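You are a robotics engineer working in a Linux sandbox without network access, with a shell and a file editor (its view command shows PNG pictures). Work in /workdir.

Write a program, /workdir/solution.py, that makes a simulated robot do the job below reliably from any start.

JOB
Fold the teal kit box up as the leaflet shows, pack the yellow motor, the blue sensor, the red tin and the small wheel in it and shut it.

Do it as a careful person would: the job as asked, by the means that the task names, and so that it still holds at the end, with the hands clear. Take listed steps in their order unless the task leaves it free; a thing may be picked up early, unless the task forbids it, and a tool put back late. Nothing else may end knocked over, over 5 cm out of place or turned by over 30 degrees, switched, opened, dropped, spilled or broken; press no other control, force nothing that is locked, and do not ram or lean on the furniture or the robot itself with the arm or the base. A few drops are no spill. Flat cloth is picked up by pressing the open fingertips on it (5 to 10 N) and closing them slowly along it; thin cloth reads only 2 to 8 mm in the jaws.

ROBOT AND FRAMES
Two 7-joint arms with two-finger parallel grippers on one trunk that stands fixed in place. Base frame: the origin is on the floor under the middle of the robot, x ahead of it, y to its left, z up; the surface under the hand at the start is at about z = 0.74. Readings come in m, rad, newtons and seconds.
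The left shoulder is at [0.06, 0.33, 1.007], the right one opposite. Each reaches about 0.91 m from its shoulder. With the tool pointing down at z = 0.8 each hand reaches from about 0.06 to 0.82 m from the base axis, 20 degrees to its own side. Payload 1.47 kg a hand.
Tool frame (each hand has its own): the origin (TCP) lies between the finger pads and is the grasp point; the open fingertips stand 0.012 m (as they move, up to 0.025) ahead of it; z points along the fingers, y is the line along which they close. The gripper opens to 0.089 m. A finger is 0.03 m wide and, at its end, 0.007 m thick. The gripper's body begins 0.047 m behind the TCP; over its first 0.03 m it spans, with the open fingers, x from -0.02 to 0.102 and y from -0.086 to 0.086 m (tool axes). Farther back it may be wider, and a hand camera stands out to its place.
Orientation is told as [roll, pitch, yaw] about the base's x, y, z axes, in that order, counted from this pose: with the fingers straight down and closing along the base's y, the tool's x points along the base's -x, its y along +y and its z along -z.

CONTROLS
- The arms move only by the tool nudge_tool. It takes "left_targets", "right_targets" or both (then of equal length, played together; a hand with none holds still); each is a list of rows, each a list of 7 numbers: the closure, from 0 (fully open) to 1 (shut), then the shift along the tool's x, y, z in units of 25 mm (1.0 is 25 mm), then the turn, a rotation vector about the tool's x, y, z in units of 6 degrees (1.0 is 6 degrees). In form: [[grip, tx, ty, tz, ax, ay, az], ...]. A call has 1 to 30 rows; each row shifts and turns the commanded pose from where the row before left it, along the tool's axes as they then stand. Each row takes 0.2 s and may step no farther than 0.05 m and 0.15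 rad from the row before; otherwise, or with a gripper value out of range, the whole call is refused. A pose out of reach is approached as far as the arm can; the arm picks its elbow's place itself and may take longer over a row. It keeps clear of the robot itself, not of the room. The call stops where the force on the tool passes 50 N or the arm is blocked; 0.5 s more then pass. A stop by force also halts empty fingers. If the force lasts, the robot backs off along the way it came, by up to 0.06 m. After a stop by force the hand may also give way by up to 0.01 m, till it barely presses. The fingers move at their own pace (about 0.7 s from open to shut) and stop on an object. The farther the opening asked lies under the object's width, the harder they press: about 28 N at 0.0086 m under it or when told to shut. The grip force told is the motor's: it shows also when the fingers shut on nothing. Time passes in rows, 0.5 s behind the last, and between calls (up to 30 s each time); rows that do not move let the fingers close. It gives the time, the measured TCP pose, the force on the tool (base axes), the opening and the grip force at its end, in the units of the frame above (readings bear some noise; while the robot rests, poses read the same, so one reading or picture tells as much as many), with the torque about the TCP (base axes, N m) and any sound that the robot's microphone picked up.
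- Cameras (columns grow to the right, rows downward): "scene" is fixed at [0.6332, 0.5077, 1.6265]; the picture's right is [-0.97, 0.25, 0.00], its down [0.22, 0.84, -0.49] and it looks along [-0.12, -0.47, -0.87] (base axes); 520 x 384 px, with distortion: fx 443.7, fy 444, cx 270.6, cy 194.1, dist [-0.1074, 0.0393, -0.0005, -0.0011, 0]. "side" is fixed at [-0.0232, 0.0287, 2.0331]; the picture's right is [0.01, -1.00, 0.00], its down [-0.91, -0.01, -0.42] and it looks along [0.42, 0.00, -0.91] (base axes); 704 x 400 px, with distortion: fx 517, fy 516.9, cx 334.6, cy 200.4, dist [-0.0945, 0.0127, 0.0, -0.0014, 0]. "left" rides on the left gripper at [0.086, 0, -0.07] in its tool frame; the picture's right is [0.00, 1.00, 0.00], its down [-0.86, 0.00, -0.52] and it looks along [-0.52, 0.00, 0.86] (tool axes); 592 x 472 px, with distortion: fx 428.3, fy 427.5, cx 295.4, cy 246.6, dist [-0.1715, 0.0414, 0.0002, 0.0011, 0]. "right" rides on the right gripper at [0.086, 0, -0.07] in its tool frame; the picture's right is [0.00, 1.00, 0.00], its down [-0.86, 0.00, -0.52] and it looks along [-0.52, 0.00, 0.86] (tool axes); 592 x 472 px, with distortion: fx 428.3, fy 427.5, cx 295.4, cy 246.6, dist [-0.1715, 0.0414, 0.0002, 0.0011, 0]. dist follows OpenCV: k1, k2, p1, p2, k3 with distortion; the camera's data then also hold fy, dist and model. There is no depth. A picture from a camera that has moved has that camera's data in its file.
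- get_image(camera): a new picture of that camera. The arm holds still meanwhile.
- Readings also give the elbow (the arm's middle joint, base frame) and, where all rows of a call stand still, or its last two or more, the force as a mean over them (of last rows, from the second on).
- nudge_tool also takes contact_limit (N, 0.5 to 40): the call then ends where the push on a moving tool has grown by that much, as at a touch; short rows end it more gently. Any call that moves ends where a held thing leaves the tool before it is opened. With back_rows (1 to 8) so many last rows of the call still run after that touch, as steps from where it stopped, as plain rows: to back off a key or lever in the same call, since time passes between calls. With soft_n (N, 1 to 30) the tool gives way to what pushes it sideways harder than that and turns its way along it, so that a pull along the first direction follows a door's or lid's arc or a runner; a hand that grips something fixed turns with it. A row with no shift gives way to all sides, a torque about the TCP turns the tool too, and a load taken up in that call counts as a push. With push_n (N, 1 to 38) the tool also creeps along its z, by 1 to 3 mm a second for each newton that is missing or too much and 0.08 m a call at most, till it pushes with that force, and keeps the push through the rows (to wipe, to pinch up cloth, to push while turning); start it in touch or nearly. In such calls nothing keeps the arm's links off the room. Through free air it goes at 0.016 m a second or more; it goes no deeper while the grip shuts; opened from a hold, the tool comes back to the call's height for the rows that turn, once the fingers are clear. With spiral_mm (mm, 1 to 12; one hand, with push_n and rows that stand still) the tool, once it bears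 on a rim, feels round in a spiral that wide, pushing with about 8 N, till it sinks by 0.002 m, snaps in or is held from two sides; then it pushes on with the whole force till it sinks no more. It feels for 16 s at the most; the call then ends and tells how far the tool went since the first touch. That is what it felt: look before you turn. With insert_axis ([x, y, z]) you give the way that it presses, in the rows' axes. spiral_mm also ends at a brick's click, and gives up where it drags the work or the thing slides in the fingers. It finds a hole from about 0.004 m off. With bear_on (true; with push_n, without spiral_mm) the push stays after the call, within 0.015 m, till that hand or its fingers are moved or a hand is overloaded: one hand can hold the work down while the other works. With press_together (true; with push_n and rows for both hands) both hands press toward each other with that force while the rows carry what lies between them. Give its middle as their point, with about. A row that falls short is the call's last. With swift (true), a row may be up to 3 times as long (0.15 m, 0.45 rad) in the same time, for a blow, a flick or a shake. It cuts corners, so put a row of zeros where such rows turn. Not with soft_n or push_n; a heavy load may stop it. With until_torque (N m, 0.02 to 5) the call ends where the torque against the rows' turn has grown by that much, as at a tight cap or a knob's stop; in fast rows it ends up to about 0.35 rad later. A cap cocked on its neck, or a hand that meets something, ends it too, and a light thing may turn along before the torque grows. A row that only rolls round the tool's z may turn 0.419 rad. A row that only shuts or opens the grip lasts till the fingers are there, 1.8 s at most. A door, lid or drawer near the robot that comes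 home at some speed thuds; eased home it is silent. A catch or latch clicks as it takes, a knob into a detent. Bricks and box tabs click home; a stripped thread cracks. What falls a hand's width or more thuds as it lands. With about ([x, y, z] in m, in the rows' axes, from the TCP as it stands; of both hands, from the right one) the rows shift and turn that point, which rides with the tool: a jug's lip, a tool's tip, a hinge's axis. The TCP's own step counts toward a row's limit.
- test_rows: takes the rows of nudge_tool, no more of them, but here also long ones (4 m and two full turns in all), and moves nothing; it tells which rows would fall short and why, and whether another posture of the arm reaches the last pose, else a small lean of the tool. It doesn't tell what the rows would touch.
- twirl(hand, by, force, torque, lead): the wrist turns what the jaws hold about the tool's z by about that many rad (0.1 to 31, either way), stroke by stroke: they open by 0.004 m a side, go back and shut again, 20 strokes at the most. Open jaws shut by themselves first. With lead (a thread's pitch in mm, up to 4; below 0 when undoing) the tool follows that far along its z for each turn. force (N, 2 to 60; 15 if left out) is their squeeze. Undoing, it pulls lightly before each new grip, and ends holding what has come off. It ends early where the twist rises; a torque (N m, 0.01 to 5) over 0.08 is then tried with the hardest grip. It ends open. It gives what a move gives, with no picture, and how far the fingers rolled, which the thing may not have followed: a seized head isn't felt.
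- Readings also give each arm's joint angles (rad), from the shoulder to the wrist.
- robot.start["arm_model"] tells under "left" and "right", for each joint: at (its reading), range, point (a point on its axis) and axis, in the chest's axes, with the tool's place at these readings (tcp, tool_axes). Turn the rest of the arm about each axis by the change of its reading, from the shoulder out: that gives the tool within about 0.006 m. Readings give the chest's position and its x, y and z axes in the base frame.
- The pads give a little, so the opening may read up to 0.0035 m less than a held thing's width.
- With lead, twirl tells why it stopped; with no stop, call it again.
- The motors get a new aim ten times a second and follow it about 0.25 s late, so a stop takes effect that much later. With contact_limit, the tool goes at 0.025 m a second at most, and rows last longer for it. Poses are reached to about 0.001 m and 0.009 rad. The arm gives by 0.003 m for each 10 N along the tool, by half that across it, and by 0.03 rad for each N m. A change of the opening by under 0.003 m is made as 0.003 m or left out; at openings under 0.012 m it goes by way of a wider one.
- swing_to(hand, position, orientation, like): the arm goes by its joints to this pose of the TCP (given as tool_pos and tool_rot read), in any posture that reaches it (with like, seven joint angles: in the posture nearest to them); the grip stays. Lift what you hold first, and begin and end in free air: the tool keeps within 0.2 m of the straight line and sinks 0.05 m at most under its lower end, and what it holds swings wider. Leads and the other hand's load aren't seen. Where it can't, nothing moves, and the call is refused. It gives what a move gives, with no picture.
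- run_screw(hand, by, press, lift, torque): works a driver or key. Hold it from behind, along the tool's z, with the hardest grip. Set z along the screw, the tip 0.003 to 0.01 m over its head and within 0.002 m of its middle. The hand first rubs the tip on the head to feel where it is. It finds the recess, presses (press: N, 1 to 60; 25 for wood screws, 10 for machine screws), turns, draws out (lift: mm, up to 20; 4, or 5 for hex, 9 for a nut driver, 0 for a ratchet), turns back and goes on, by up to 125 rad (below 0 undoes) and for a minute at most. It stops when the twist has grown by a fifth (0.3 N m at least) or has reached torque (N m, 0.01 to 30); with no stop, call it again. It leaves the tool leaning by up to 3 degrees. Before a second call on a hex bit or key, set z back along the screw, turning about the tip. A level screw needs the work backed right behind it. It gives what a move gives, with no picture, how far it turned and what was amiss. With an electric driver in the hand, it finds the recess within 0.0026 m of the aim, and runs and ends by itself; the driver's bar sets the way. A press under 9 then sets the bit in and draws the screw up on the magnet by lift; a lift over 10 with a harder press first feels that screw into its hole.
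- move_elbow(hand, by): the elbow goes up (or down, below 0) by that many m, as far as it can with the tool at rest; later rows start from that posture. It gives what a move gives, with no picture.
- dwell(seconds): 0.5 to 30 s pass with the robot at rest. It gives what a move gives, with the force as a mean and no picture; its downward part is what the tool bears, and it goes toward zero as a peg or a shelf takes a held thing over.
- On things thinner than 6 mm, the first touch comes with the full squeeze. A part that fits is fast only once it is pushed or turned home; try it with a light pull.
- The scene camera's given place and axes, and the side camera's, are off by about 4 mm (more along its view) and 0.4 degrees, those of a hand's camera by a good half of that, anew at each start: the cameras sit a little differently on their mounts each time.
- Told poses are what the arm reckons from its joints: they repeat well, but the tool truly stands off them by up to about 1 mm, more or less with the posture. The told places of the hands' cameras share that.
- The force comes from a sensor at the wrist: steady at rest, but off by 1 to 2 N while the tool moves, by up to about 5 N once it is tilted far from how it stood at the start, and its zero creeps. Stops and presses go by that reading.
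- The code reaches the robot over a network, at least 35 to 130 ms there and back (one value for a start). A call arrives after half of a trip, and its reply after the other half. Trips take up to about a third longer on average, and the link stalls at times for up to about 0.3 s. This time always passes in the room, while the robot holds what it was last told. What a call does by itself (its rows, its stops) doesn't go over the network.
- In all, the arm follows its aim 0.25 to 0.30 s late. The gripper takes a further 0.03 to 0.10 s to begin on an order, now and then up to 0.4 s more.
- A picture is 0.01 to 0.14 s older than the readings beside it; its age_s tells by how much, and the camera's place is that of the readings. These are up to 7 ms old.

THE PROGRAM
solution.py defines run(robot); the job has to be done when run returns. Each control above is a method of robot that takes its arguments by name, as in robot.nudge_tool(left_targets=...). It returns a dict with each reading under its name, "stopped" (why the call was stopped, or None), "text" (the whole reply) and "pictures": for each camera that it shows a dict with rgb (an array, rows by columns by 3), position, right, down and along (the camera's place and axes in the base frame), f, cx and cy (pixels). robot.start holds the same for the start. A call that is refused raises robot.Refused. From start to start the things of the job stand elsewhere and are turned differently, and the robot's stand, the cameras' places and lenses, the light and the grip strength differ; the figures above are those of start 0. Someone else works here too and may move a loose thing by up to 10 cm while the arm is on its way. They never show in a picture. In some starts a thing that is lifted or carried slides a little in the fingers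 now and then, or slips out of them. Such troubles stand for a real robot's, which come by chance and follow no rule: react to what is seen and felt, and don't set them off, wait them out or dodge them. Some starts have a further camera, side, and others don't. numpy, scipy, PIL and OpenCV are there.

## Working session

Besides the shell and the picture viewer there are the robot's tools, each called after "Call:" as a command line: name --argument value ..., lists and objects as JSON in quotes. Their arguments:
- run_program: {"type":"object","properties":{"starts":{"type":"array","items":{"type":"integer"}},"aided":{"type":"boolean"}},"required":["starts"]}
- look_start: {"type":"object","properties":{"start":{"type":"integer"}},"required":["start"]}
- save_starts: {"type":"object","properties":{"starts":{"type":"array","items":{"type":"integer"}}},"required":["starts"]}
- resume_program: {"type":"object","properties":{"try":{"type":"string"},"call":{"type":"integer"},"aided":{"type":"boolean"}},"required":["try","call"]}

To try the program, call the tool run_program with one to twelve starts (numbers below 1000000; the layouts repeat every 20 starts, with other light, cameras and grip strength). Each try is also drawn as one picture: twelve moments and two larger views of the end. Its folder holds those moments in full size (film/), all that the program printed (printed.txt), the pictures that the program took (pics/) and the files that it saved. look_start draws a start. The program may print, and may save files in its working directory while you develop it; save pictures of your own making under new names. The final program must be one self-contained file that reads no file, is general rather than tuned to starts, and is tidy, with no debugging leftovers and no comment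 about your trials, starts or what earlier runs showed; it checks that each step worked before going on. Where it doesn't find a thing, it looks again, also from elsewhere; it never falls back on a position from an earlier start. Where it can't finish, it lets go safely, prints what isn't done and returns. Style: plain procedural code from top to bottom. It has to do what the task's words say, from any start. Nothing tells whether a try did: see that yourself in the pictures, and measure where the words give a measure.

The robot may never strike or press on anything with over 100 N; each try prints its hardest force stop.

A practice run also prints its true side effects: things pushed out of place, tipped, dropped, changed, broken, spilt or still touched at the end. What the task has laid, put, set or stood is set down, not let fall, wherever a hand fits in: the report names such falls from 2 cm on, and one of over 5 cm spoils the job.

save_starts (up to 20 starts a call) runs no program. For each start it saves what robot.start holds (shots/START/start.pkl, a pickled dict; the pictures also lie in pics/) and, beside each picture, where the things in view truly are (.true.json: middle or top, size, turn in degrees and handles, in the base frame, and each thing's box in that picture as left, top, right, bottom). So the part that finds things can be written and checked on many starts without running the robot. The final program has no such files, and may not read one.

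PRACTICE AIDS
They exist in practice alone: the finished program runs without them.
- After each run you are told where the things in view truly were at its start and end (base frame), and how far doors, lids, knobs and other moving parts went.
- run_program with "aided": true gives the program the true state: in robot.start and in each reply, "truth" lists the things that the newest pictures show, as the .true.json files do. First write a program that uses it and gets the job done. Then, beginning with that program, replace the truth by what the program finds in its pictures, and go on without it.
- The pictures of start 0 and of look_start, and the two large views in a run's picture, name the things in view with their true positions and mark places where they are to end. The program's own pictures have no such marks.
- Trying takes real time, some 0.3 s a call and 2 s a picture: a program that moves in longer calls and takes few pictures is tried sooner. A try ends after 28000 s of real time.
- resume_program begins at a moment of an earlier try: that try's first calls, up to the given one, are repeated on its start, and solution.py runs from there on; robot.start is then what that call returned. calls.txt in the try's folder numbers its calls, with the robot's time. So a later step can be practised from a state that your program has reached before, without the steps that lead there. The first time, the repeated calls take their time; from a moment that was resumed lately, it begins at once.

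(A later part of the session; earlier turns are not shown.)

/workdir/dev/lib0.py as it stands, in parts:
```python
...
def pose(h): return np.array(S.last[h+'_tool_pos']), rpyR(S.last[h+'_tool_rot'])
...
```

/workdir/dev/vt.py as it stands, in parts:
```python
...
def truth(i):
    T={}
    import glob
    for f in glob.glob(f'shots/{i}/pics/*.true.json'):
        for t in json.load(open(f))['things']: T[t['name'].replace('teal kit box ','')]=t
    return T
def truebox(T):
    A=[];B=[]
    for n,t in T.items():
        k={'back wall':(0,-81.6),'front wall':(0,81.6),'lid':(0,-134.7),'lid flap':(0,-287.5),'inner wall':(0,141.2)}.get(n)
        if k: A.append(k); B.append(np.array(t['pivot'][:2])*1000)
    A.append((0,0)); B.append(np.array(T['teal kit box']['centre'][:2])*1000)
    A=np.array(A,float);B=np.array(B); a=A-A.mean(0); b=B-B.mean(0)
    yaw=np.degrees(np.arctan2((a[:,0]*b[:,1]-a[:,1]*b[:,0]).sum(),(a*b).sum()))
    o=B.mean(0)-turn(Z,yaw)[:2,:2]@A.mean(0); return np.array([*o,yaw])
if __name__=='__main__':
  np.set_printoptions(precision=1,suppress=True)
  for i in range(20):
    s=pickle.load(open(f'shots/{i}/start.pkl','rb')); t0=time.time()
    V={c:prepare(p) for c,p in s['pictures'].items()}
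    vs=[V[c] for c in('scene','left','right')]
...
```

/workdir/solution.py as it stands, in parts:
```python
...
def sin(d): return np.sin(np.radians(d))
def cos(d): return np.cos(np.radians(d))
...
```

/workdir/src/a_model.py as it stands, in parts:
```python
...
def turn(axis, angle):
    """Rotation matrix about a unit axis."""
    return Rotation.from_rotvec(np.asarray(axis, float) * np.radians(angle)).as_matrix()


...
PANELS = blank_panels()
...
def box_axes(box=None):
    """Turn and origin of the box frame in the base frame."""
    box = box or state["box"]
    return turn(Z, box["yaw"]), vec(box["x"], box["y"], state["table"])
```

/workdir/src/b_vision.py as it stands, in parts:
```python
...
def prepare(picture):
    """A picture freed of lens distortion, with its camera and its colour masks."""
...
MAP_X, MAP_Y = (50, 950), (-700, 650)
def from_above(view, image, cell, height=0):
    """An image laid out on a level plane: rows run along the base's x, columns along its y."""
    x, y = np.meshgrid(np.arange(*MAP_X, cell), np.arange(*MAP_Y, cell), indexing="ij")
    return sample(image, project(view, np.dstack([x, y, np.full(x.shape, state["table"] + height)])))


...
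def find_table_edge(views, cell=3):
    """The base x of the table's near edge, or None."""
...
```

View /workdir/runs/015_start0/film.png

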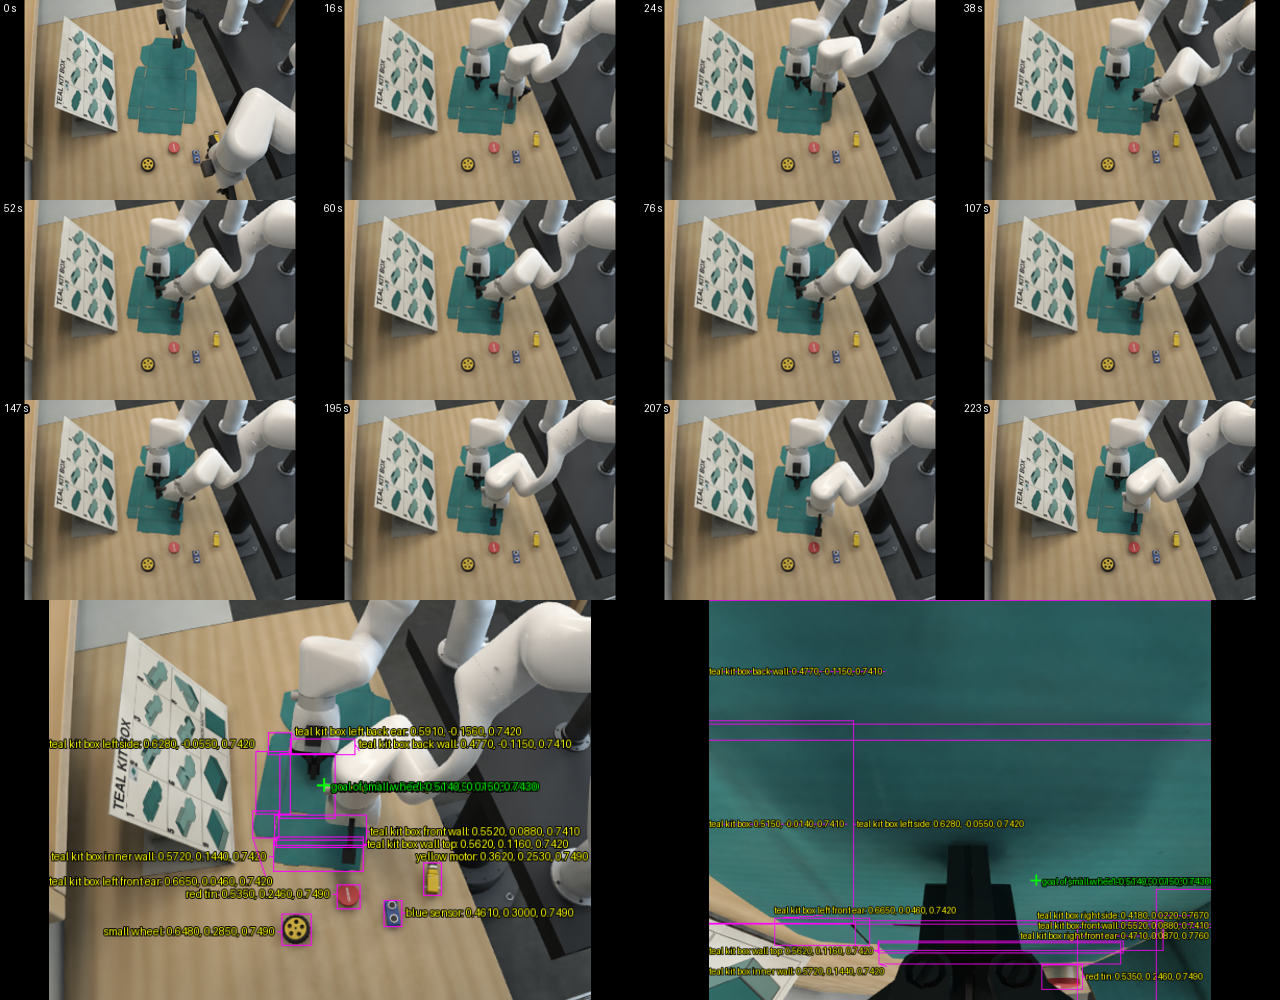

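View /workdir/dev/b.png

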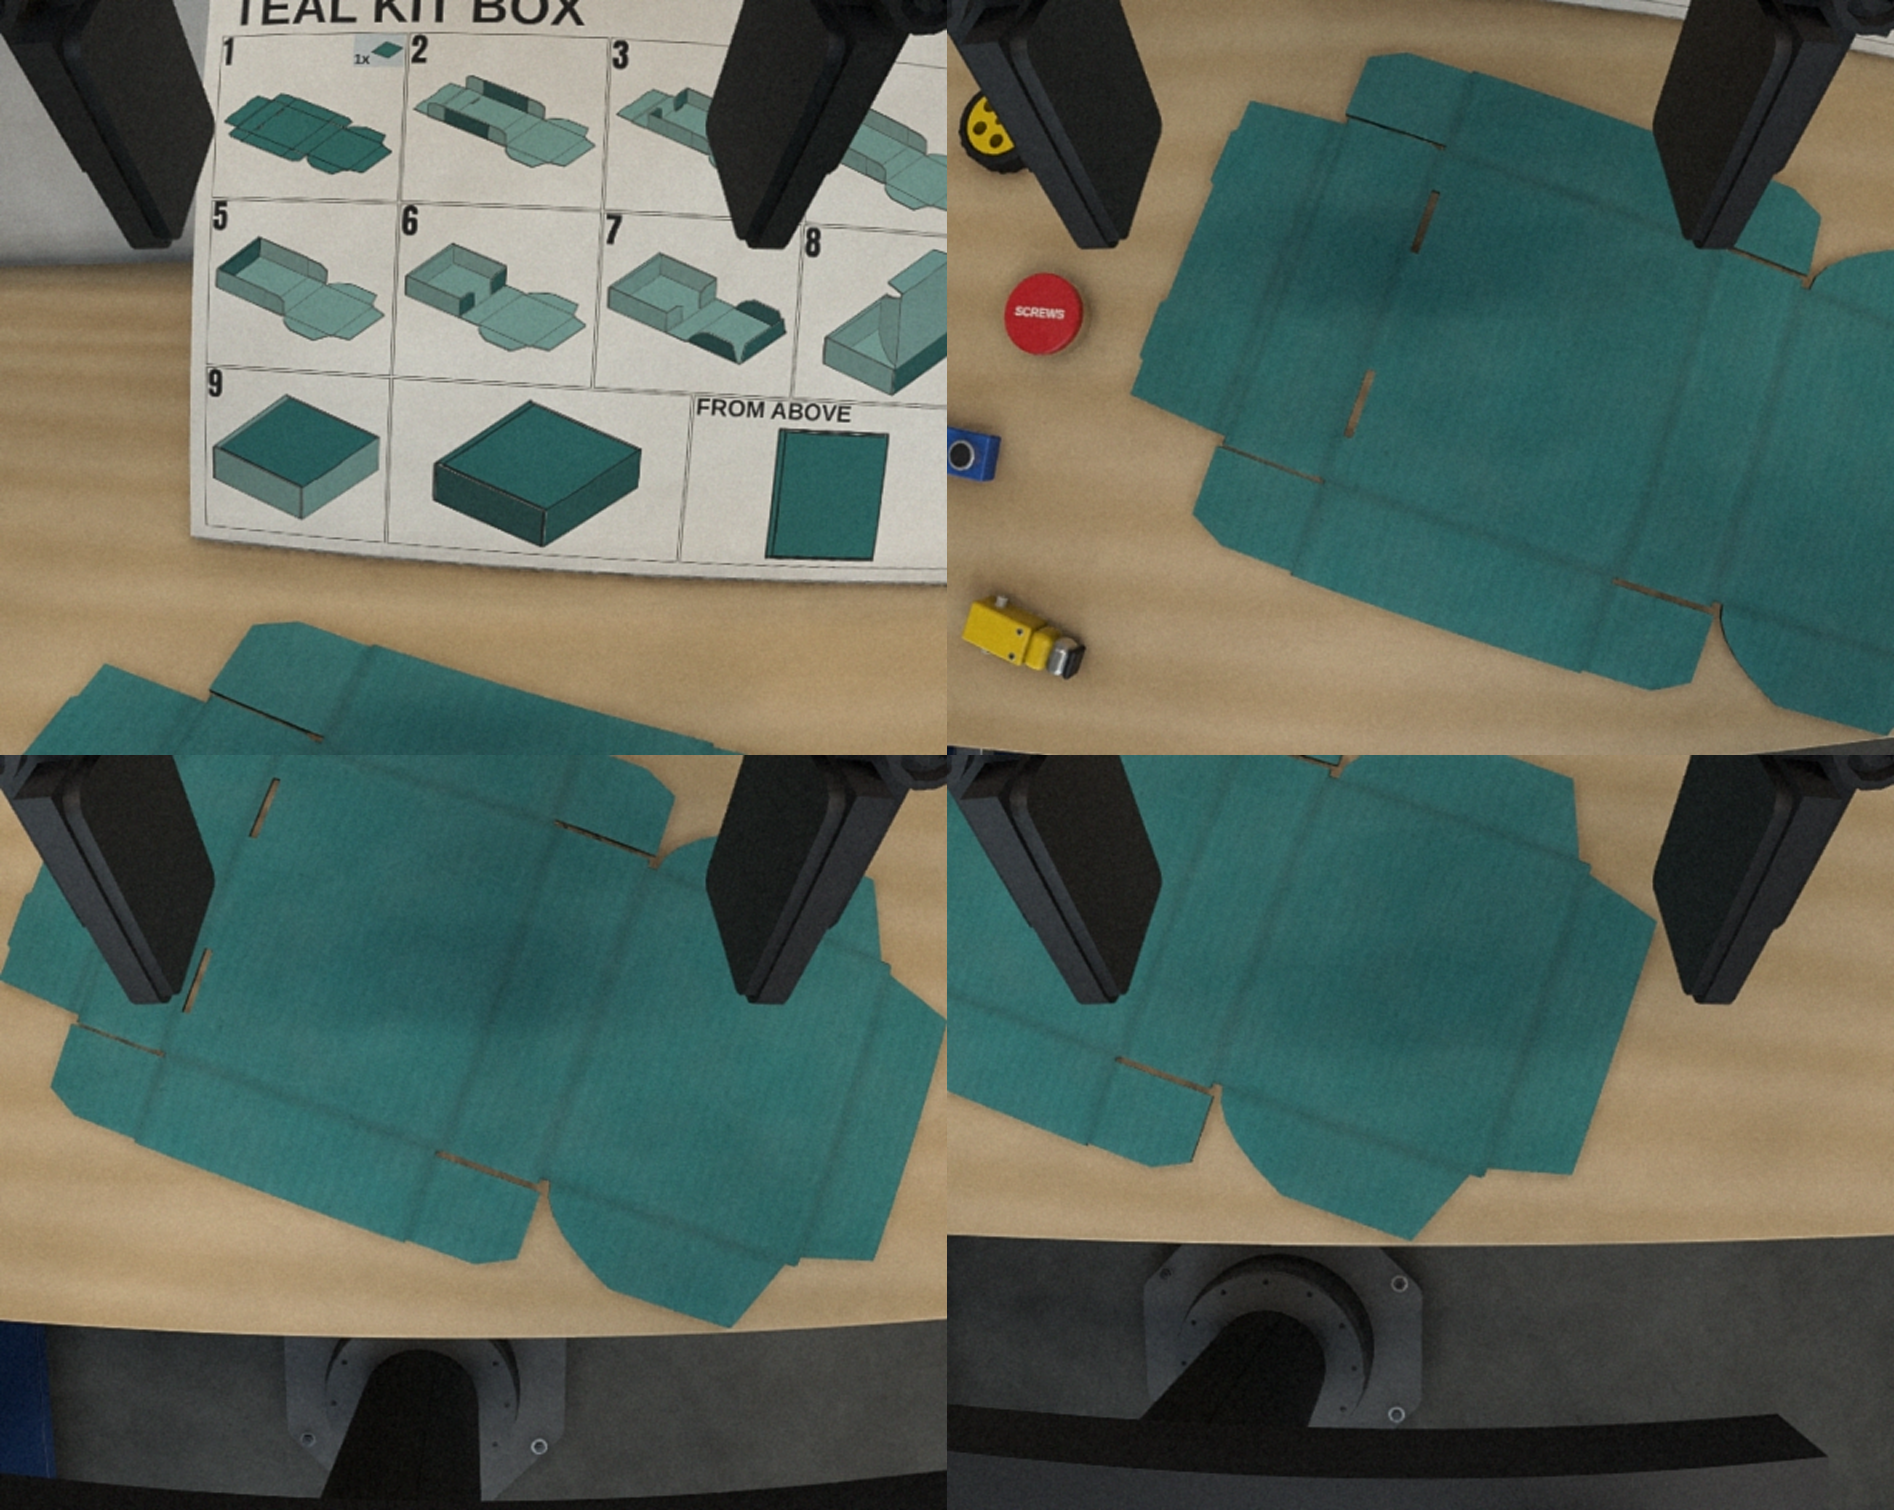

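```bash
cd /workdir && python3 - <<'E'
import json,glob
exec(open('dev/vt.py').read().split("if __name__")[0])
np.set_printoptions(precision=0,suppress=True,linewidth=200)
for i in range(20):
    T=truth(i); b=truebox(T)
    s=pickle.load(open(f'shots/{i}/start.pkl','rb'))
    it=[(n,t) for n,t in T.items() if n in('yellow motor','blue sensor','red tin','small wheel')]
    it.sort(key=lambda x:['yellow motor','blue sensor','red tin','small wheel'].index(x[0]))
    print(i,b,' '.join('%s(%d,%d,%d)'%(n.split()[1][0],t['centre'][0]*1000,t['centre'][1]*1000,t['yaw']) for n,t in it), [ (n,np.array(t['centre'])*1000,t.get('yaw')) for n,t in T.items() if 'leaf' in n])
print(list(T)); print(T['teal kit box']); print(T['lid flap']); print(T['lid'])
E
```

```text
0 [513. -12. -19.] m(362,253,-110) s(461,300,-99) t(535,246,-95) w(648,285,-108) []
1 [491. -20. -28.] m(353,242,-72) s(445,224,-80) t(531,231,-124) w(617,250,-116) [('box leaflet', array([808., -28., 873.]), -89.0)]
2 [442. -24. -12.] m(335,234,-100) s(413,261,-86) t(470,241,-79) w(576,239,-102) []
3 [525. -39. -12.] m(379,227,-81) s(461,243,-100) t(536,300,-100) w(612,306,-99) []
4 [517. -99. -12.] m(377,236,-72) s(437,215,-93) t(543,258,-88) w(640,252,-83) []
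5 [420. -41.   5.] m(288,277,-110) s(345,223,-89) t(409,237,-113) w(538,296,-53) [('box leaflet', array([709., -62., 873.]), -101.0)]
6 [443. -44. -16.] m(391,244,-93) s(461,234,-94) t(529,211,-87) w(628,263,-106) []
7 [490. -46.  -5.] m(379,248,-109) s(465,227,-69) t(526,195,-85) w(603,239,-120) []
8 [508. -55. -24.] m(400,248,-104) s(460,260,-111) t(535,219,-96) w(622,221,-75) []
9 [ 366. -103.   12.] m(293,255,-68) s(353,171,-102) t(418,232,-112) w(525,250,-112) [('box leaflet', array([708., -80., 873.]), -91.0)]
10 [447.  22.  38.] m(362,302,-63) s(463,308,-120) t(536,257,-98) w(629,296,-106) []
11 [460. -12. -32.] m(326,280,-76) s(391,246,-75) t(468,276,-107) w(578,299,-121) [('box leaflet', array([736., -21., 873.]), -100.0)]
12 [ 518. -107.   -2.] m(391,205,-110) s(465,202,-91) t(529,182,-87) w(614,259,-63) []
13 [441.  39.  -0.] m(321,273,-61) s(409,283,-80) t(482,338,-111) w(576,325,-59) []
14 [ 498. -100.  -25.] m(355,174,-110) s(447,217,-95) t(509,182,-116) w(595,257,-85) []
15 [465. -79.  15.] m(373,196,-100) s(440,213,-65) t(515,228,-101) w(598,231,-109) []
16 [426. -76.  12.] m(276,197,-118) s(365,218,-98) t(426,221,-110) w(525,226,-99) []
17 [412. -78.  -4.] m(288,302,-105) s(348,235,-101) t(413,245,-109) w(521,275,-110) [('box leaflet', array([688., -96., 873.]), -86.0)]
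18 [431. -28. -28.] m(313,208,-77) s(390,227,-72) t(461,239,-70) w(569,218,-104) []
19 [460. -37.  -2.] m(308,222,-72) s(389,258,-61) t(472,203,-99) w(599,248,-128) []
['teal kit box', 'yellow motor', 'inside', 'blue sensor', 'red tin', 'small wheel', 'back wall', 'right back ear', 'left back ear', 'right side', 'lid', 'left side', 'right lid wing', 'left lid wing', 'front wall', 'wall top']
{'name': 'teal kit box', 'centre': [0.46, -0.037, 0.741], 'size': [0.188, 0.163, 0.003], 'yaw': 178.0, 'tilt': 0, 'foot_top_z': [0.74, 0.743]}Traceback (most recent call last):
  File "<stdin>", line 10, in <module>
KeyError: 'lid flap'
```

```bash
cd /workdir && cat > dev/top.py <<'E'
exec(open('dev/vt.py').read().split("if __name__")[0])
out=[]
for i in range(20):
    s=pickle.load(open(f'shots/{i}/start.pkl','rb'))
    v=prepare(s['pictures']['scene']); cell=4
    im=np.dstack([from_above(v,c,cell) for c in v['rgb'][::-1]]).clip(0,255).astype(np.uint8).copy()
    e=find_table_edge([v]); T=truth(i)
    print(i,e,T['teal kit box']['size'],round(truebox(T)[0]-e),end=' | ')
    for *_,o in PANELS.values():
        p=(np.array(o)+[e+172,-100]-[MAP_X[0],MAP_Y[0]])/cell
        cv2.polylines(im,[np.round(p[:,::-1]).astype(np.int32)],True,(0,0,255),1)
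    im=im[20:215,40:280][::-1,::-1].copy(); cv2.putText(im,str(i),(5,20),0,0.7,(255,0,0),2); out.append(im)
cv2.imwrite('dev/top.png',np.vstack([np.hstack(out[k:k+5]) for k in range(0,20,5)]))
E
python3 dev/top.py
```

```text
0 285.5 [0.188, 0.163, 0.003] 227 | 1 288.5 [0.188, 0.163, 0.003] 203 | 2 243.5 [0.188, 0.163, 0.003] 199 | 3 294.5 [0.188, 0.163, 0.003] 231 | 4 282.5 [0.188, 0.163, 0.003] 234 | 5 195.5 [0.188, 0.163, 0.003] 225 | 6 294.5 [0.188, 0.163, 0.003] 149 | 7 282.5 [0.188, 0.163, 0.003] 207 | 8 291.5 [0.188, 0.163, 0.003] 216 | 9 189.5 [0.188, 0.163, 0.003] 177 | 10 297.5 [0.188, 0.163, 0.003] 149 | 11 243.5 [0.188, 0.163, 0.003] 216 | 12 285.5 [0.188, 0.163, 0.003] 233 | 13 246.5 [0.188, 0.163, 0.003] 194 | 14 282.5 [0.188, 0.163, 0.003] 216 | 15 282.5 [0.188, 0.163, 0.003] 182 | 16 198.5 [0.188, 0.163, 0.003] 227 | 17 198.5 [0.188, 0.163, 0.003] 214 | 18 243.5 [0.188, 0.163, 0.003] 188 | 19 237.5 [0.188, 0.163, 0.003] 223 | 
```

View /workdir/dev/top.png

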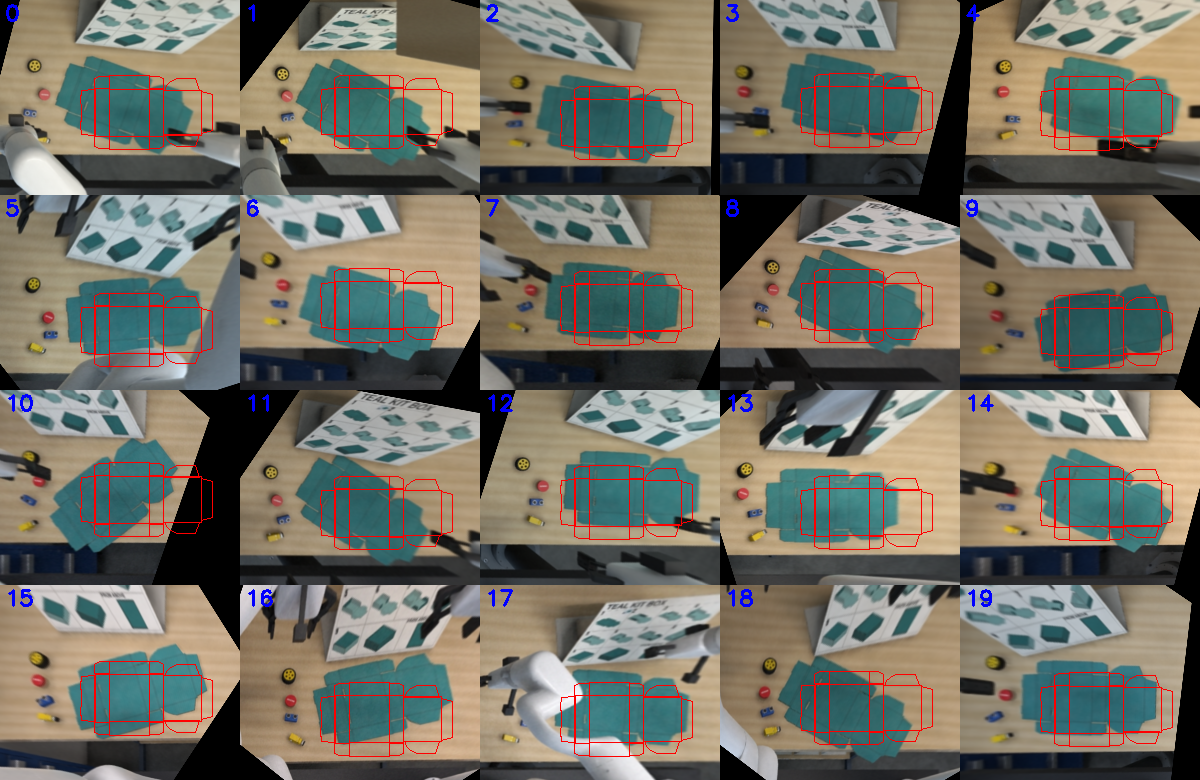

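```bash
cd /workdir && sed -n '/^def run/,$p' runs/014_start0/solution.py; cat runs/015_start0/printed.txt | tail -12; python3 - <<'E'
import pickle
s=pickle.load(open('/workdir/shots/0/start.pkl','rb'))
print(s.keys()); 
for h in('left','right'):
    print(h,[ (j['at'],j['range']) for j in (s['arm_model'][h]['joints'] if 'joints' in s['arm_model'][h] else [])]); print(s['arm_model'][h].keys())
print({k:v for k,v in s['pictures']['left'].items() if k!='rgb'})
E
```

```text
def run(robot):
    init(robot); setbox()
    go(L,[-150,200,150],DL)
    Rr=Rx(25)@DR; pr=tip(0,x=15)
    swing(R_,[30,-30,120],Rr,pr)
    go(R_,[30,-30,12],Rr,pr,w=0)
    go(R_,[30,-30,-2],Rr,pr,step=2,contact_limit=3)
    press(R_,30,pr)
    w=88.8; Y=20
    Rl=Ry(-3)@DL; pl=tip(w,y=-w/2)
    path(L,[([-153,Y,100],Rl),([-153,Y,10],Rl)],pl,w=w)
    pic('side')
    go(L,[-153,Y,-5],Rl,pl,step=2,contact_limit=2)
    z=act(L,pl)[2]-0.3
    go(L,[-139,Y,z],Rl,pl,step=2); show('x',L,pl)
    arc=lambda a,r:[-94-r*cos(a),Y,z+r*sin(a)]
    path(L,[(arc(a,45),Rl) for a in range(4,57,4)],pl,step=5); show('up',L,pl)
    path(L,[(arc(a,51),Rl) for a in (45,40,35,30,25)]+[(arc(20,62),Rl)],pl,step=5); show('rel',L,pl)
    Y=50
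    Rl=Rx(-10)@Ry(-25)@DL; pl=tip(w,y=-w/2)
    path(L,[([-160,Y,12],Rl),([-140,Y,12],Rl)],pl,step=10); show('in',L,pl); print(J(L))
    r=44
    arc=lambda a:[-94-r*cos(a),Y,1.3+r*sin(a)]
    a0=18
    for a1 in (60,90,110,125,135,145,155):
        path(L,[(arc(a),Rl) for a in np.linspace(a0,a1,9)],pl,step=8); show('%d'%a1,L,pl)
        a0=max(a1-55,18)
        path(L,[(arc(a),Rl) for a in np.linspace(a1,a0,9)],pl,step=8); show('   rel')
    upd(robot.dwell(seconds=20)); show('wait'); pic('side'); print(J(L))
   rel box=[1. 0. 1.],160,0 rfe=-1.1 rs=82.4 rbe=-1
wait box=[1. 0. 1.],160,0 rfe=-1.1 rs=82.3 rbe=-1
45 l p=[-69.4 109.6  26.6] F=[-0.2  1.  -0.1] o=0.0 box=[1. 0. 1.],160,0 rfe=61.6 rs=91.8 rbe=-1
   rel box=[1. 0. 1.],160,0 rfe=29.1 rs=82.5 rbe=-1
90 l p=[-56.9  79.2  28.3] F=[0.5 1.2 0.4] o=0.0 box=[ 1. -1.  1.],160,0 rfe=113.6 rs=83.2 rbe=-1
   rel box=[ 1. -1.  1.],160,0 rfe=57.1 rs=78.7 rbe=-1
120 l p=[-62.3  58.5  27.9] F=[0.9 0.8 0.4] o=0.0 box=[ 1. -1.  1.],160,0 rfe=139.9 rs=78.4 rbe=-1
   rel box=[ 1. -1.  1.],160,0 rfe=71.8 rs=75.9 rbe=-1
135 l p=[-69.3  49.8  27.5] F=[0.8 0.7 0.4] o=0.0 box=[ 1. -1.  1.],160,0 rfe=151.2 rs=74.6 rbe=-1
   rel box=[ 1. -1.  1.],160,0 rfe=80 rs=74.5 rbe=-1
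150 l p=[-77.8  42.5  25.5] F=[ 1.   0.4 -0.2] o=0.0 box=[ 1. -1.  1.],160,0 rfe=163.7 rs=71.7 rbe=-1
   rel box=[ 1. -1.  1.],160,0 rfe=87.3 rs=70.5 rbe=-1
dict_keys(['stopped', 'text', 't', 'left_tool_pos', 'left_tool_rot', 'left_contact_force', 'left_moment', 'left_opening', 'left_gripper_force', 'left_joint angles', 'left_elbow', 'right_tool_pos', 'right_tool_rot', 'right_contact_force', 'right_moment', 'right_opening', 'right_gripper_force', 'right_joint angles', 'right_elbow', 'chest position', 'chest axes', 'pictures', 'arm_model'])
left []
dict_keys(['at', 'range', 'point', 'axis', 'slides', 'tcp', 'tool_axes'])
right []
dict_keys(['at', 'range', 'point', 'axis', 'slides', 'tcp', 'tool_axes'])
{'position': array([0.3801, 0.4128, 1.0548]), 'right': array([-4.e-04,  1.e+00, -7.e-04]), 'down': array([8.557e-01, 8.000e-04, 5.174e-01]), 'along': array([ 5.174e-01, -3.000e-04, -8.557e-01]), 'f': 428.3, 'cx': 295.4, 'cy': 246.6, 'fy': 427.5, 'dist': array([-0.1715,  0.0414,  0.0002,  0.0011,  0.    ]), 'model': 'radial', 'age_s': 0.022}
```

```bash
cd /workdir && python3 - <<'E'
import pickle,numpy as np
np.set_printoptions(precision=3,suppress=True,linewidth=200)
s=pickle.load(open('/workdir/shots/0/start.pkl','rb'))
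for h in('left','right'):
    m=s['arm_model'][h]
    for i in range(7): print(h,i,m['at'][i],m['range'][i],np.array(m['point'][i]),np.array(m['axis'][i]))
    print(m['tcp'])
for i in range(0,20):
    s=pickle.load(open(f'/workdir/shots/{i}/start.pkl','rb'))
    print(i,*[ (np.round(np.array(s[h+'_tool_pos'])*1000).astype(int).tolist(),round(s[h+'_tool_rot'][2],1),np.round(s[h+'_joint angles'],1).tolist()) for h in('left','right')],s['chest position'][2])
E
```

```text
left 0 -1.44321 [-3.05433, 3.05433] [0.06 0.33 0.  ] [ 0.  0. -1.]
left 1 -0.46688 [-2.02458, 2.05949] [0.06 0.33 0.  ] [-0.992  0.127  0.   ]
left 2 1.08333 [-3.05433, 3.05433] [0.043 0.199 0.262] [ 0.057  0.447 -0.893]
left 3 2.17817 [-0.05236, 3.15905] [0.092 0.215 0.273] [-0.364  0.842  0.398]
left 4 0.43651 [-3.05433, 3.05433] [0.402 0.372 0.224] [-0.796 -0.503  0.337]
left 5 1.22784 [-1.65806, 3.10669] [0.402 0.372 0.224] [-0.535  0.845 -0.001]
left 6 2.5782 [-3.05433, 3.05433] [0.466 0.413 0.127] [0.    0.001 1.   ]
[0.4663, 0.4129, -0.0232]
right 0 0.44628 [-3.05433, 3.05433] [ 0.06 -0.33  0.  ] [0. 0. 1.]
right 1 -0.05009 [-2.02458, 2.05949] [ 0.06 -0.33  0.  ] [-0.432  0.902  0.   ]
right 2 0.09774 [-3.05433, 3.05433] [ 0.047 -0.336  0.293] [-0.045 -0.022  0.999]
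right 3 1.9977 [-0.05236, 3.15905] [ 0.092 -0.309  0.295] [-0.517  0.856 -0.005]
right 4 0.00541 [-3.05433, 3.05433] [ 0.389 -0.13   0.241] [ 0.796  0.48  -0.368]
right 5 1.19433 [-1.65806, 3.10669] [ 0.389 -0.13   0.241] [-0.516  0.857  0.   ]
right 6 -2.60037 [-3.05433, 3.05433] [ 0.454 -0.091  0.144] [-0.001 -0.    -1.   ]
[0.4536, -0.0907, -0.0056]
0 ([466, 413, 984], 0.0, [-1.4, -0.5, 1.1, 2.2, 0.4, 1.2, 2.6]) ([454, -90, 1001], 0.0, [0.4, -0.1, 0.1, 2.0, 0.0, 1.2, -2.6]) 1.0071
1 ([513, 427, 981], 0.0, [-1.7, -0.2, 1.4, 2.0, 0.2, 1.2, 2.8]) ([541, -35, 1026], 0.0, [0.1, 0.3, 0.5, 1.5, -0.2, 1.4, -2.5]) 1.007
2 ([475, 335, 995], 0.0, [1.2, -0.4, -1.0, 2.2, -0.4, 1.2, -2.8]) ([458, -64, 997], 0.0, [0.5, 0.0, 0.1, 1.9, -0.0, 1.2, -2.6]) 1.007
3 ([464, 385, 980], 0.0, [-1.4, -0.5, 1.1, 2.2, 0.5, 1.2, 2.6]) ([387, -64, 1077], -0.0, [0.7, -0.2, 0.0, 1.9, 0.0, 1.4, -2.5]) 1.0069
4 ([384, 259, 1082], 0.0, [1.0, -0.6, -0.6, 2.2, -0.3, 1.5, -2.6]) ([455, -83, 991], 0.0, [0.5, -0.0, 0.1, 2.0, 0.0, 1.2, -2.6]) 1.0071
5 ([495, 424, 1028], 0.0, [-0.9, -0.1, 0.6, 2.0, 0.1, 1.3, 2.9]) ([462, -26, 1018], 0.0, [0.5, 0.1, 0.2, 1.8, -0.0, 1.3, -2.5]) 1.0072
6 ([564, 345, 973], 0.0, [-1.3, 0.5, 1.5, 1.9, -0.5, 1.3, -2.8]) ([388, -56, 1064], 0.0, [0.6, -0.2, 0.1, 2.0, 0.0, 1.4, -2.5]) 1.0071
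7 ([403, 298, 1037], 0.0, [0.5, -0.5, -0.3, 2.3, -0.2, 1.3, -2.9]) ([450, -106, 1006], 0.0, [0.5, -0.1, 0.0, 2.0, 0.0, 1.2, -2.6]) 1.0071
8 ([494, 340, 1054], 0.0, [1.2, -0.4, -1.1, 1.9, -0.3, 1.4, -2.9]) ([379, -99, 1066], 0.0, [0.9, -0.3, -0.2, 2.1, -0.1, 1.4, -2.5]) 1.0071
9 ([371, 277, 1082], 0.0, [1.0, -0.7, -0.6, 2.2, -0.4, 1.6, -2.6]) ([458, -64, 998], 0.0, [0.5, 0.0, 0.1, 1.9, -0.0, 1.2, -2.6]) 1.007
10 ([440, 497, 1082], 0.0, [-1.5, -0.4, 0.9, 1.9, 0.3, 1.5, 2.5]) ([462, -20, 1014], 0.0, [0.5, 0.1, 0.2, 1.8, -0.0, 1.3, -2.5]) 1.007
11 ([384, 329, 1058], 0.0, [0.8, -0.6, -0.5, 2.3, -0.3, 1.5, -2.8]) ([460, -59, 1008], 0.0, [0.5, 0.0, 0.1, 1.9, -0.0, 1.2, -2.5]) 1.0069
12 ([396, 240, 1080], 0.0, [1.4, -0.8, -0.8, 2.1, -0.5, 1.6, -2.4]) ([454, -87, 994], 0.0, [0.4, -0.0, 0.1, 2.0, 0.0, 1.2, -2.6]) 1.0071
13 ([476, 463, 1023], -0.0, [-1.3, -0.2, 0.9, 2.0, 0.2, 1.3, 2.7]) ([391, 30, 1063], 0.0, [0.7, 0.0, 0.1, 1.7, -0.0, 1.4, -2.3]) 1.0071
14 ([458, 274, 983], 0.0, [1.0, -0.3, -0.8, 2.2, -0.3, 1.2, -2.8]) ([436, -156, 992], 0.0, [1.5, -0.3, -0.9, 2.2, -0.3, 1.2, -2.5]) 1.007
15 ([474, 421, 1028], 0.0, [-0.4, -0.2, 0.2, 2.1, 0.0, 1.3, 2.9]) ([384, -76, 1076], 0.0, [0.7, -0.2, -0.1, 2.0, -0.0, 1.4, -2.5]) 1.0072
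16 ([438, 278, 1018], 0.0, [1.2, -0.6, -0.9, 2.2, -0.4, 1.3, -2.6]) ([385, -70, 1068], 0.0, [0.7, -0.2, -0.0, 2.0, -0.0, 1.4, -2.5]) 1.007
17 ([485, 449, 985], 0.0, [-1.5, -0.3, 1.1, 2.1, 0.3, 1.2, 2.7]) ([578, -91, 976], 0.0, [-0.1, 0.4, 0.7, 1.6, -0.3, 1.3, -2.5]) 1.0069
18 ([529, 358, 1021], 0.0, [1.7, -0.7, -1.4, 1.9, -0.7, 1.5, -2.7]) ([462, -30, 1046], 0.0, [0.4, 0.1, 0.2, 1.7, -0.0, 1.3, -2.5]) 1.0068
19 ([478, 444, 1021], 0.0, [-0.6, -0.2, 0.4, 2.0, 0.1, 1.2, 2.8]) ([449, -112, 1036], 0.0, [0.6, -0.1, -0.1, 2.0, -0.0, 1.3, -2.6]) 1.007
```

```bash
cd /workdir && cat > src/c_motion.py <<'E'

# ---------------------------------------------------------------- moving the hands

OPEN = 88.8
TOOL_DOWN = np.diag([-1.0, 1.0, -1.0])
SHOULDER = {LEFT: vec(60, 330, 1007), RIGHT: vec(60, -330, 1007)}
STIFFNESS = 1.7  # N for each mm that a hand is held off its aim


def toward(heading):
    return vec(cos(heading), sin(heading), 0)


def upright(heading):
    """Fingers straight down, with the hand's camera toward this heading (0 is X, 90 is Y)."""
    return turn(Z, heading - 180) @ TOOL_DOWN


def lean(heading, angle):
    """The turn that tips the top of a tool toward this heading."""
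    return turn(toward(heading + 90), angle)


def tip(width, finger=0, edge=0):
    """In tool axes: the middle of the fingertips, or of one pad's end.  They advance as they close."""
    return vec(edge, finger * width / 2, np.sqrt(55 ** 2 - (width / 2 - 9) ** 2) - 29.9)


def station(place, rot, width, finger=0, edge=0):
    """The TCP's pose and the opening that put the fingertips at a place of the box frame."""
    axes, origin = box_axes()
    return origin + axes @ (place - rot @ tip(width, finger, edge)), axes @ rot, width


def measured(hand):
    reading = state["reading"]
    rot = Rotation.from_euler("xyz", reading[hand + "_tool_rot"]).as_matrix() @ TOOL_DOWN
    return 1000 * np.array(reading[hand + "_tool_pos"]), rot


def opening(hand):
    return 1000 * state["reading"][hand + "_opening"]


def fingertip(hand, finger=0, edge=0):
    """Where the fingertips are in the box frame."""
    axes, origin = box_axes()
    position, rot = measured(hand)
    return axes.T @ (position + rot @ tip(opening(hand), finger, edge) - origin)


def force(hand):
    """The force on the tool, in the box frame."""
    return box_axes()[0].T @ np.array(state["reading"][hand + "_contact_force"])


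def closure(width):
    return float(np.clip(1 - width / OPEN, 0, 1))


def nudge(hand, rows, **options):
    state["reading"] = state["robot"].nudge_tool(**{hand + "_targets": rows}, **options)
    state["heard"] += state["reading"]["text"]
    return state["reading"]["stopped"]


def wait(seconds):
    state["reading"] = state["robot"].dwell(seconds=seconds)


def between(a, b, share):
    swing = Rotation.from_matrix(a[1].T @ b[1]).as_rotvec()
    return (a[0] + share * (b[0] - a[0]), a[1] @ Rotation.from_rotvec(share * swing).as_matrix(),
            a[2] + share * (b[2] - a[2]))


def angle_between(a, b):
    return np.degrees(Rotation.from_matrix(a.T @ b).magnitude())


def rows_along(path):
    return [[closure(b[2]), *map(float, a[1].T @ (b[0] - a[0]) / 25),
             *map(float, Rotation.from_matrix(a[1].T @ b[1]).as_rotvec(degrees=True) / 6)]
            for a, b in zip(path, path[1:])]


def move(hand, *stations, step=30, **options):
    """Take a hand through the stations in short rows.  Tells why it stopped early, or None."""
    path = [state["aim"][hand]]
    for goal in stations:
        last = path[-1]
        count = max(np.linalg.norm(goal[0] - last[0]) / step, angle_between(last[1], goal[1]) / 7,
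                    abs(goal[2] - last[2]) / 20, 1)
        count = int(np.ceil(count - 0.01))
        path += [between(last, goal, (i + 1) / count) for i in range(count)]
    for first in range(0, len(path) - 1, 30):
        part = path[first:first + 31]
        stopped = nudge(hand, rows_along(part), **options)
        state["aim"][hand] = part[-1]
        if stopped:
            position, rot = measured(hand)
            passed = [between(a, b, s) for a, b in zip(part, part[1:]) for s in np.linspace(0, 1, 21)]
            nearest = min(passed, key=lambda pose: np.linalg.norm(pose[0] - position))
            on_line = "row's line" in state["reading"]["text"]
            state["aim"][hand] = nearest if on_line else (position, rot, nearest[2])
            return stopped
    return None


def shifted(hand, shift, width=None):
    """The hand's present aim, shifted in the box frame."""
    position, rot, now = state["aim"][hand]
    return position + box_axes()[0] @ shift, rot, now if width is None else width


def set_grip(hand, width):
    move(hand, shifted(hand, np.zeros(3), width))


def swing(hand, goal):
    """Go by the joints to a pose in free air, with the elbow up."""
    position, rot, width = goal
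    reach = position - SHOULDER[hand]
    bearing = np.arctan2(reach[1], reach[0])
    roll = (bearing - np.arctan2(rot[1, 0], rot[0, 0]) + np.pi) % (2 * np.pi) - np.pi
    sign = 1 if hand == RIGHT else -1
    state["reading"] = state["robot"].swing_to(
        hand=hand, position=list(map(float, position / 1000)),
        orientation=list(map(float, Rotation.from_matrix(rot @ TOOL_DOWN).as_euler("xyz"))),
        like=[float(sign * bearing), 0.3, 0.0, 1.9, 0.0, 1.0, float(sign * roll)])
    state["aim"][hand] = (position, rot, state["aim"][hand][2])
    if abs(width - state["aim"][hand][2]) > 1:
        set_grip(hand, width)


def rise(hand, height=110):
    """Lift the fingertips straight up to this height."""
    state["aim"][hand] = (*measured(hand), state["aim"][hand][2])
    gap = height - fingertip(hand)[2]
    if gap > 0:
        move(hand, shifted(hand, min(gap, 10) * Z), shifted(hand, gap * Z), step=20)


def travel(hand, goal, height=110, drop=True):
    """Go up, across above the box and down to a station."""
    rise(hand, height)
    low = goal[0][2] + goal[1][2] @ tip(goal[2]) - state["table"]
    above = (goal[0] + max(height - low, 0) * Z, *goal[1:])
    return move(hand, above, goal, step=40) if drop else move(hand, above, step=40)


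def press(hand, newtons):
    """Bear down on what the hand touches and keep that push.

    The arm yields away from its shoulder under load, so the push leans toward it."""
    home = (SHOULDER[hand] - measured(hand)[0]) * [1, 1, 0]
    way = 0.47 * home / np.linalg.norm(home) - Z
    _, rot, width = state["aim"][hand]
    nudge(hand, [[closure(width), 0, 0, 0, 0, 0, 0]] * 6, push_n=newtons, bear_on=True,
          insert_axis=list(map(float, rot.T @ way / np.linalg.norm(way))))


def hold_down(hand, x, y, tilt=25, newtons=34):
    """Pin the card to the table with the shut fingers, leaning to the hand's own side."""
    heading = 90 if hand == LEFT else -90
    rot = lean(heading, tilt) @ upright(heading)
    travel(hand, station(vec(x, y, 12), rot, 0, edge=15))
    move(hand, station(vec(x, y, -2), rot, 0, edge=15), step=2, contact_limit=3)
    press(hand, newtons)

E
cat > src/e_fold.py <<'E'

# ---------------------------------------------------------------- folding

def panel_arc(camera, crease, outward):
    """Stations of the outer pad's end round a crease, by fold angle, radius and the tool's lean."""
    finger = 1 if cos(camera - 90 - outward) > 0 else -1

    def at(fold, radius, tilt, width=OPEN):
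        place = crease + radius * (cos(fold) * toward(outward) + sin(fold) * Z)
        return station(place, lean(outward, tilt) @ upright(camera), width, finger)
    return at, finger


def catch_edge(hand, camera, crease, outward, length, newtons):
    """Press the pad of an open finger on a flat panel's edge and lift that by friction.

    Returns the crease's place as it was felt and the radius aimed at."""
    at, finger = panel_arc(camera, crease + 10 * Z, outward)
    travel(hand, at(0, length + 7, 3))
    move(hand, shifted(hand, -15 * Z), step=2, contact_limit=2)
    crease = vec(*crease[:2], fingertip(hand, finger)[2] - 0.3)
    at, _ = panel_arc(camera, crease, outward)
    radius = length - newtons / STIFFNESS
    move(hand, at(0, length + 6, 3), at(0, radius, 3), step=2)
    note("edge", hand, finger)
    move(hand, *[at(fold, radius, 3) for fold in range(3, 25, 3)], step=5)
    note("lift", hand, finger)
    return crease, radius


def fold_flat_panel(hand, camera, crease, outward, length, angle, seconds, tilt=15):
    crease, radius = catch_edge(hand, camera, crease, outward, length, 13.5)
    at, finger = panel_arc(camera, crease + 1.3 * Z, outward)
    move(hand, *[at(fold, radius, np.interp(fold, (24, 60), (3, tilt))) for fold in np.linspace(28, angle, 24)], step=6)
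    note("over", hand, finger)
    wait(seconds)
    move(hand, *[at(fold, radius, tilt) for fold in np.linspace(angle, 55, 10)], step=10)
    rise(hand)
    note("rest")


def fold_side(side):
    hand, holder, camera = (LEFT, RIGHT, 90) if side == NEAR else (RIGHT, LEFT, -90)
    travel(hand, station(vec(side * 100, -side * 150, 130), upright(camera), OPEN))
    hold_down(holder, -side * 30, side * 28)
    note("hold", holder)
    fold_flat_panel(hand, camera, vec(side * SIDE_X, -side * 35, 0), 90 - side * 90, 53.3, 135, 25)


def fold_ear(hand, side, end):
    """Sweep the shut fingers round an ear's crease until it lies near its side wall."""
    rot = lean(90 * end, 10) @ upright(90 * end)

    def at(fold, radius=42):
        return station(vec(side * (SIDE_X + 2 - radius * sin(fold)), end * (79 + radius * cos(fold)), 25), rot, 0)
    travel(hand, at(-40, 50))
    move(hand, *[at(fold) for fold in np.linspace(-30, 150, 19)], step=8)
    note("ear", hand)
    wait(10)
    move(hand, *[at(fold) for fold in np.linspace(150, 50, 8)], step=12)
    rise(hand, 80)
    note("rest")


def square_side(hand, side, end):
    rot = lean(90 * end, 10) @ upright(90 * end)
    travel(hand, station(vec(side * 135, end * 55, 44), rot, 0), 80)
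    move(hand, station(vec(side * 102, end * 55, 44), rot, 0), step=5)
    note("square", hand)
    wait(3)
    move(hand, station(vec(side * 125, end * 55, 44), rot, 0), step=5)
    rise(hand, 80)
    note("rest")


def fold_front():
    crease, radius = catch_edge(LEFT, 0, vec(0, FRONT_Y, 0), 90, 112.4, 7.5)
    at, _ = panel_arc(0, crease, 90)
    move(LEFT, *[at(fold, np.interp(fold, (30, 70), (radius, 97)), np.interp(fold, (24, 60), (3, 15)),
                    np.interp(fold, (60, 95), (OPEN, 30))) for fold in np.linspace(27, 97, 22)], step=8)
    note("wall", LEFT, -1)
    at, _ = panel_arc(0, vec(0, 80, 56), 90)
    move(LEFT, *[at(fold, 42, np.interp(fold, (140, 175), (15, 0)), 24) for fold in np.linspace(110, 175, 10)], step=8)
    note("level", LEFT, -1)
E
cat > dev/head.py <<'E'

import pickle
np.set_printoptions(precision=1, suppress=True, linewidth=200)
TRUE = {}
SHORT = {'left side':'fs','right side':'ns','left front ear':'ffe','right front ear':'nfe','left back ear':'fbe','right back ear':'nbe','front wall':'fw','wall top':'rim','inner wall':'in','back wall':'bw','lid':'lid','lid flap':'flap','left lid wing':'fwi','right lid wing':'nwi'}
class Spy:
    def __init__(s, robot, n): s.r = robot; s.n = n; s.start = robot.start; s.Refused = robot.Refused; s.see(robot.start)
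    def see(s, r):
        for t in r.get('truth') or []: TRUE[t['name'].replace('teal kit box ', '')] = dict(t, n=s.n)
    def __getattr__(s, name):
        def call(**kw):
            r = getattr(s.r, name)(**kw); s.n += 1; s.see(r)
            if name not in ('get_image', 'test_rows'):
                for l in r['text'].split('\n'):
                    if not any(l.startswith(k) for k in ('t:', 'left_', 'right_', 'chest', 'truth')) and 'joints allow' not in l and 'as much as was asked' not in l and not ('contact_limit' in kw and "row's line" in l) and 'push_n' not in kw: print('  |%d' % s.n, l[:170])
            return r
        return call
def true_box():
    b = TRUE['teal kit box']; A = [(0, 0)]; B = [np.array(b['centre'][:2]) * 1000]
    for n, k in {'back wall': (0, -81.6), 'front wall': (0, 81.6), 'left side': (94, 0.9), 'right side': (-94, 0.9)}.items():
        if n in TRUE and TRUE[n]['n'] == b['n'] and 'pivot' in TRUE[n]: A.append(k); B.append(np.array(TRUE[n]['pivot'][:2]) * 1000)
    A = np.array(A, float); B = np.array(B); a = A - A.mean(0); c = B - B.mean(0)
    yaw = np.degrees(np.arctan2((a[:, 0] * c[:, 1] - a[:, 1] * c[:, 0]).sum(), (a * c).sum())) if len(A) > 3 else (b['yaw'] % 360) - 180
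    o = B.mean(0) - turn(Z, yaw)[:2, :2] @ A.mean(0)
    return dict(x=o[0], y=o[1], yaw=yaw)
def cheat(look=True):
    if look: state['robot'].get_image(camera='side' if 'side' in state['cams'] else 'scene')
    state['box'] = {**state.get('box', {}), **true_box()}
QUIET = set()
def note(tag, hand=None, finger=0):
    if tag in QUIET: return
    s = '%d %s' % (state['robot'].n, tag)
    if hand: s += ' %s%s F%s o%.0f' % (hand[0], fingertip(hand, finger), force(hand), opening(hand))
    if 'teal kit box' in TRUE:
        t = true_box(); b = state['box']
        s += ' d(%.0f,%.0f,%.0f)' % (t['x'] - b['x'], t['y'] - b['y'], t['yaw'] - b['yaw'])
        if TRUE['teal kit box']['tilt']: s += ' TILT%g' % TRUE['teal kit box']['tilt']
        for n, k in SHORT.items():
            if n in TRUE and abs(TRUE[n]['now'] - state['shown'].get(k, 0)) > 1.4:
                s += ' %s=%.0f' % (k, TRUE[n]['now']); state['shown'][k] = TRUE[n]['now']
    print(s)
def angles():
    print('ALL', ' '.join('%s=%.0f' % (k, TRUE[n]['now']) for n, k in SHORT.items() if n in TRUE))
def joints(h): print(h, np.round(state['reading'][h + '_joint angles'], 1).tolist())
def mark(name):
    keep = {k: v for k, v in state.items() if k not in ('robot', 'reading')}
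    keep['reading'] = {k: v for k, v in state['reading'].items() if k not in ('pictures', 'truth', 'arm_model')}
    keep['heard'] = ''
    pickle.dump((state['robot'].n, keep, TRUE), open('mark_%s.pkl' % name, 'wb')); print('MARK', name, state['robot'].n)
def begin(robot):
    if RESUME:
        import base64
        n, keep, T = pickle.loads(base64.b64decode(RESUME)); TRUE.update(T); state.update(keep); state['robot'] = Spy(robot, n); state['shown'] = {}
        return
    state.update(robot=Spy(robot, 0), reading=robot.start, table=740.0, heard='', shown={}, cams=list(robot.start['pictures']))
    state['aim'] = {h: (*measured(h), OPEN) for h in HANDS}
E
cat > dev/mk.py <<'E'
#!/usr/bin/env python3
"""mk.py tail [try mark]: build solution.py from src + dev/head + dev/tail"""
import sys,glob,base64,pickle
src=''.join(open(f).read() for f in sorted(glob.glob('/workdir/src/*.py')))
res='None'
if len(sys.argv)>2:
    f=glob.glob(f'/workdir/runs/{sys.argv[2]}*/**/mark_{sys.argv[3]}.pkl',recursive=True)[0]
    d=open(f,'rb').read(); res=repr(base64.b64encode(d).decode()); print('try',f.split('/')[3],'call',pickle.loads(d)[0])
code=src+'\nRESUME='+res+'\n'+open('/workdir/dev/head.py').read()+open(f'/workdir/dev/{sys.argv[1]}.py').read()
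compile(code,'solution.py','exec'); open('/workdir/solution.py','w').write(code)
E
chmod +x dev/mk.py
cat > dev/t1.py <<'E'
def run(robot):
    begin(robot); cheat(False)
    swing(LEFT, (vec(380, 260, 990), upright(90), OPEN))
    swing(RIGHT, station(vec(0, -60, 200), upright(-90), OPEN))
    travel(RIGHT, station(vec(0, -60, 12), upright(-90), OPEN))
    move(RIGHT, shifted(RIGHT, -15 * Z), step=2, contact_limit=3); note('touch', RIGHT)
    z = fingertip(RIGHT)[2] - 7
    move(RIGHT, station(vec(0, -60, z), upright(-90), OPEN), step=3); note('press', RIGHT)
    state['box'].update(x=295 + 172, y=-100, yaw=0)
    move(RIGHT, station(vec(0, -60, z), upright(-90), OPEN), step=8); note('slid', RIGHT)
    rise(RIGHT); note('up'); cheat()
    fold_side(NEAR); joints(LEFT)
    rise(RIGHT); cheat(); mark('near')
    fold_side(FAR); joints(RIGHT)
    rise(LEFT); cheat(); mark('far')
    travel(LEFT, station(vec(0, 200, 130), upright(90), 0))
    hold_down(RIGHT, 0, -60)
    for side in (NEAR, FAR):
        fold_ear(LEFT, side, 1)
        square_side(LEFT, side, 1)
    cheat(); mark('ears')
    fold_front(); angles()
E
dev/mk.py t1
```

```text
(no output)
```

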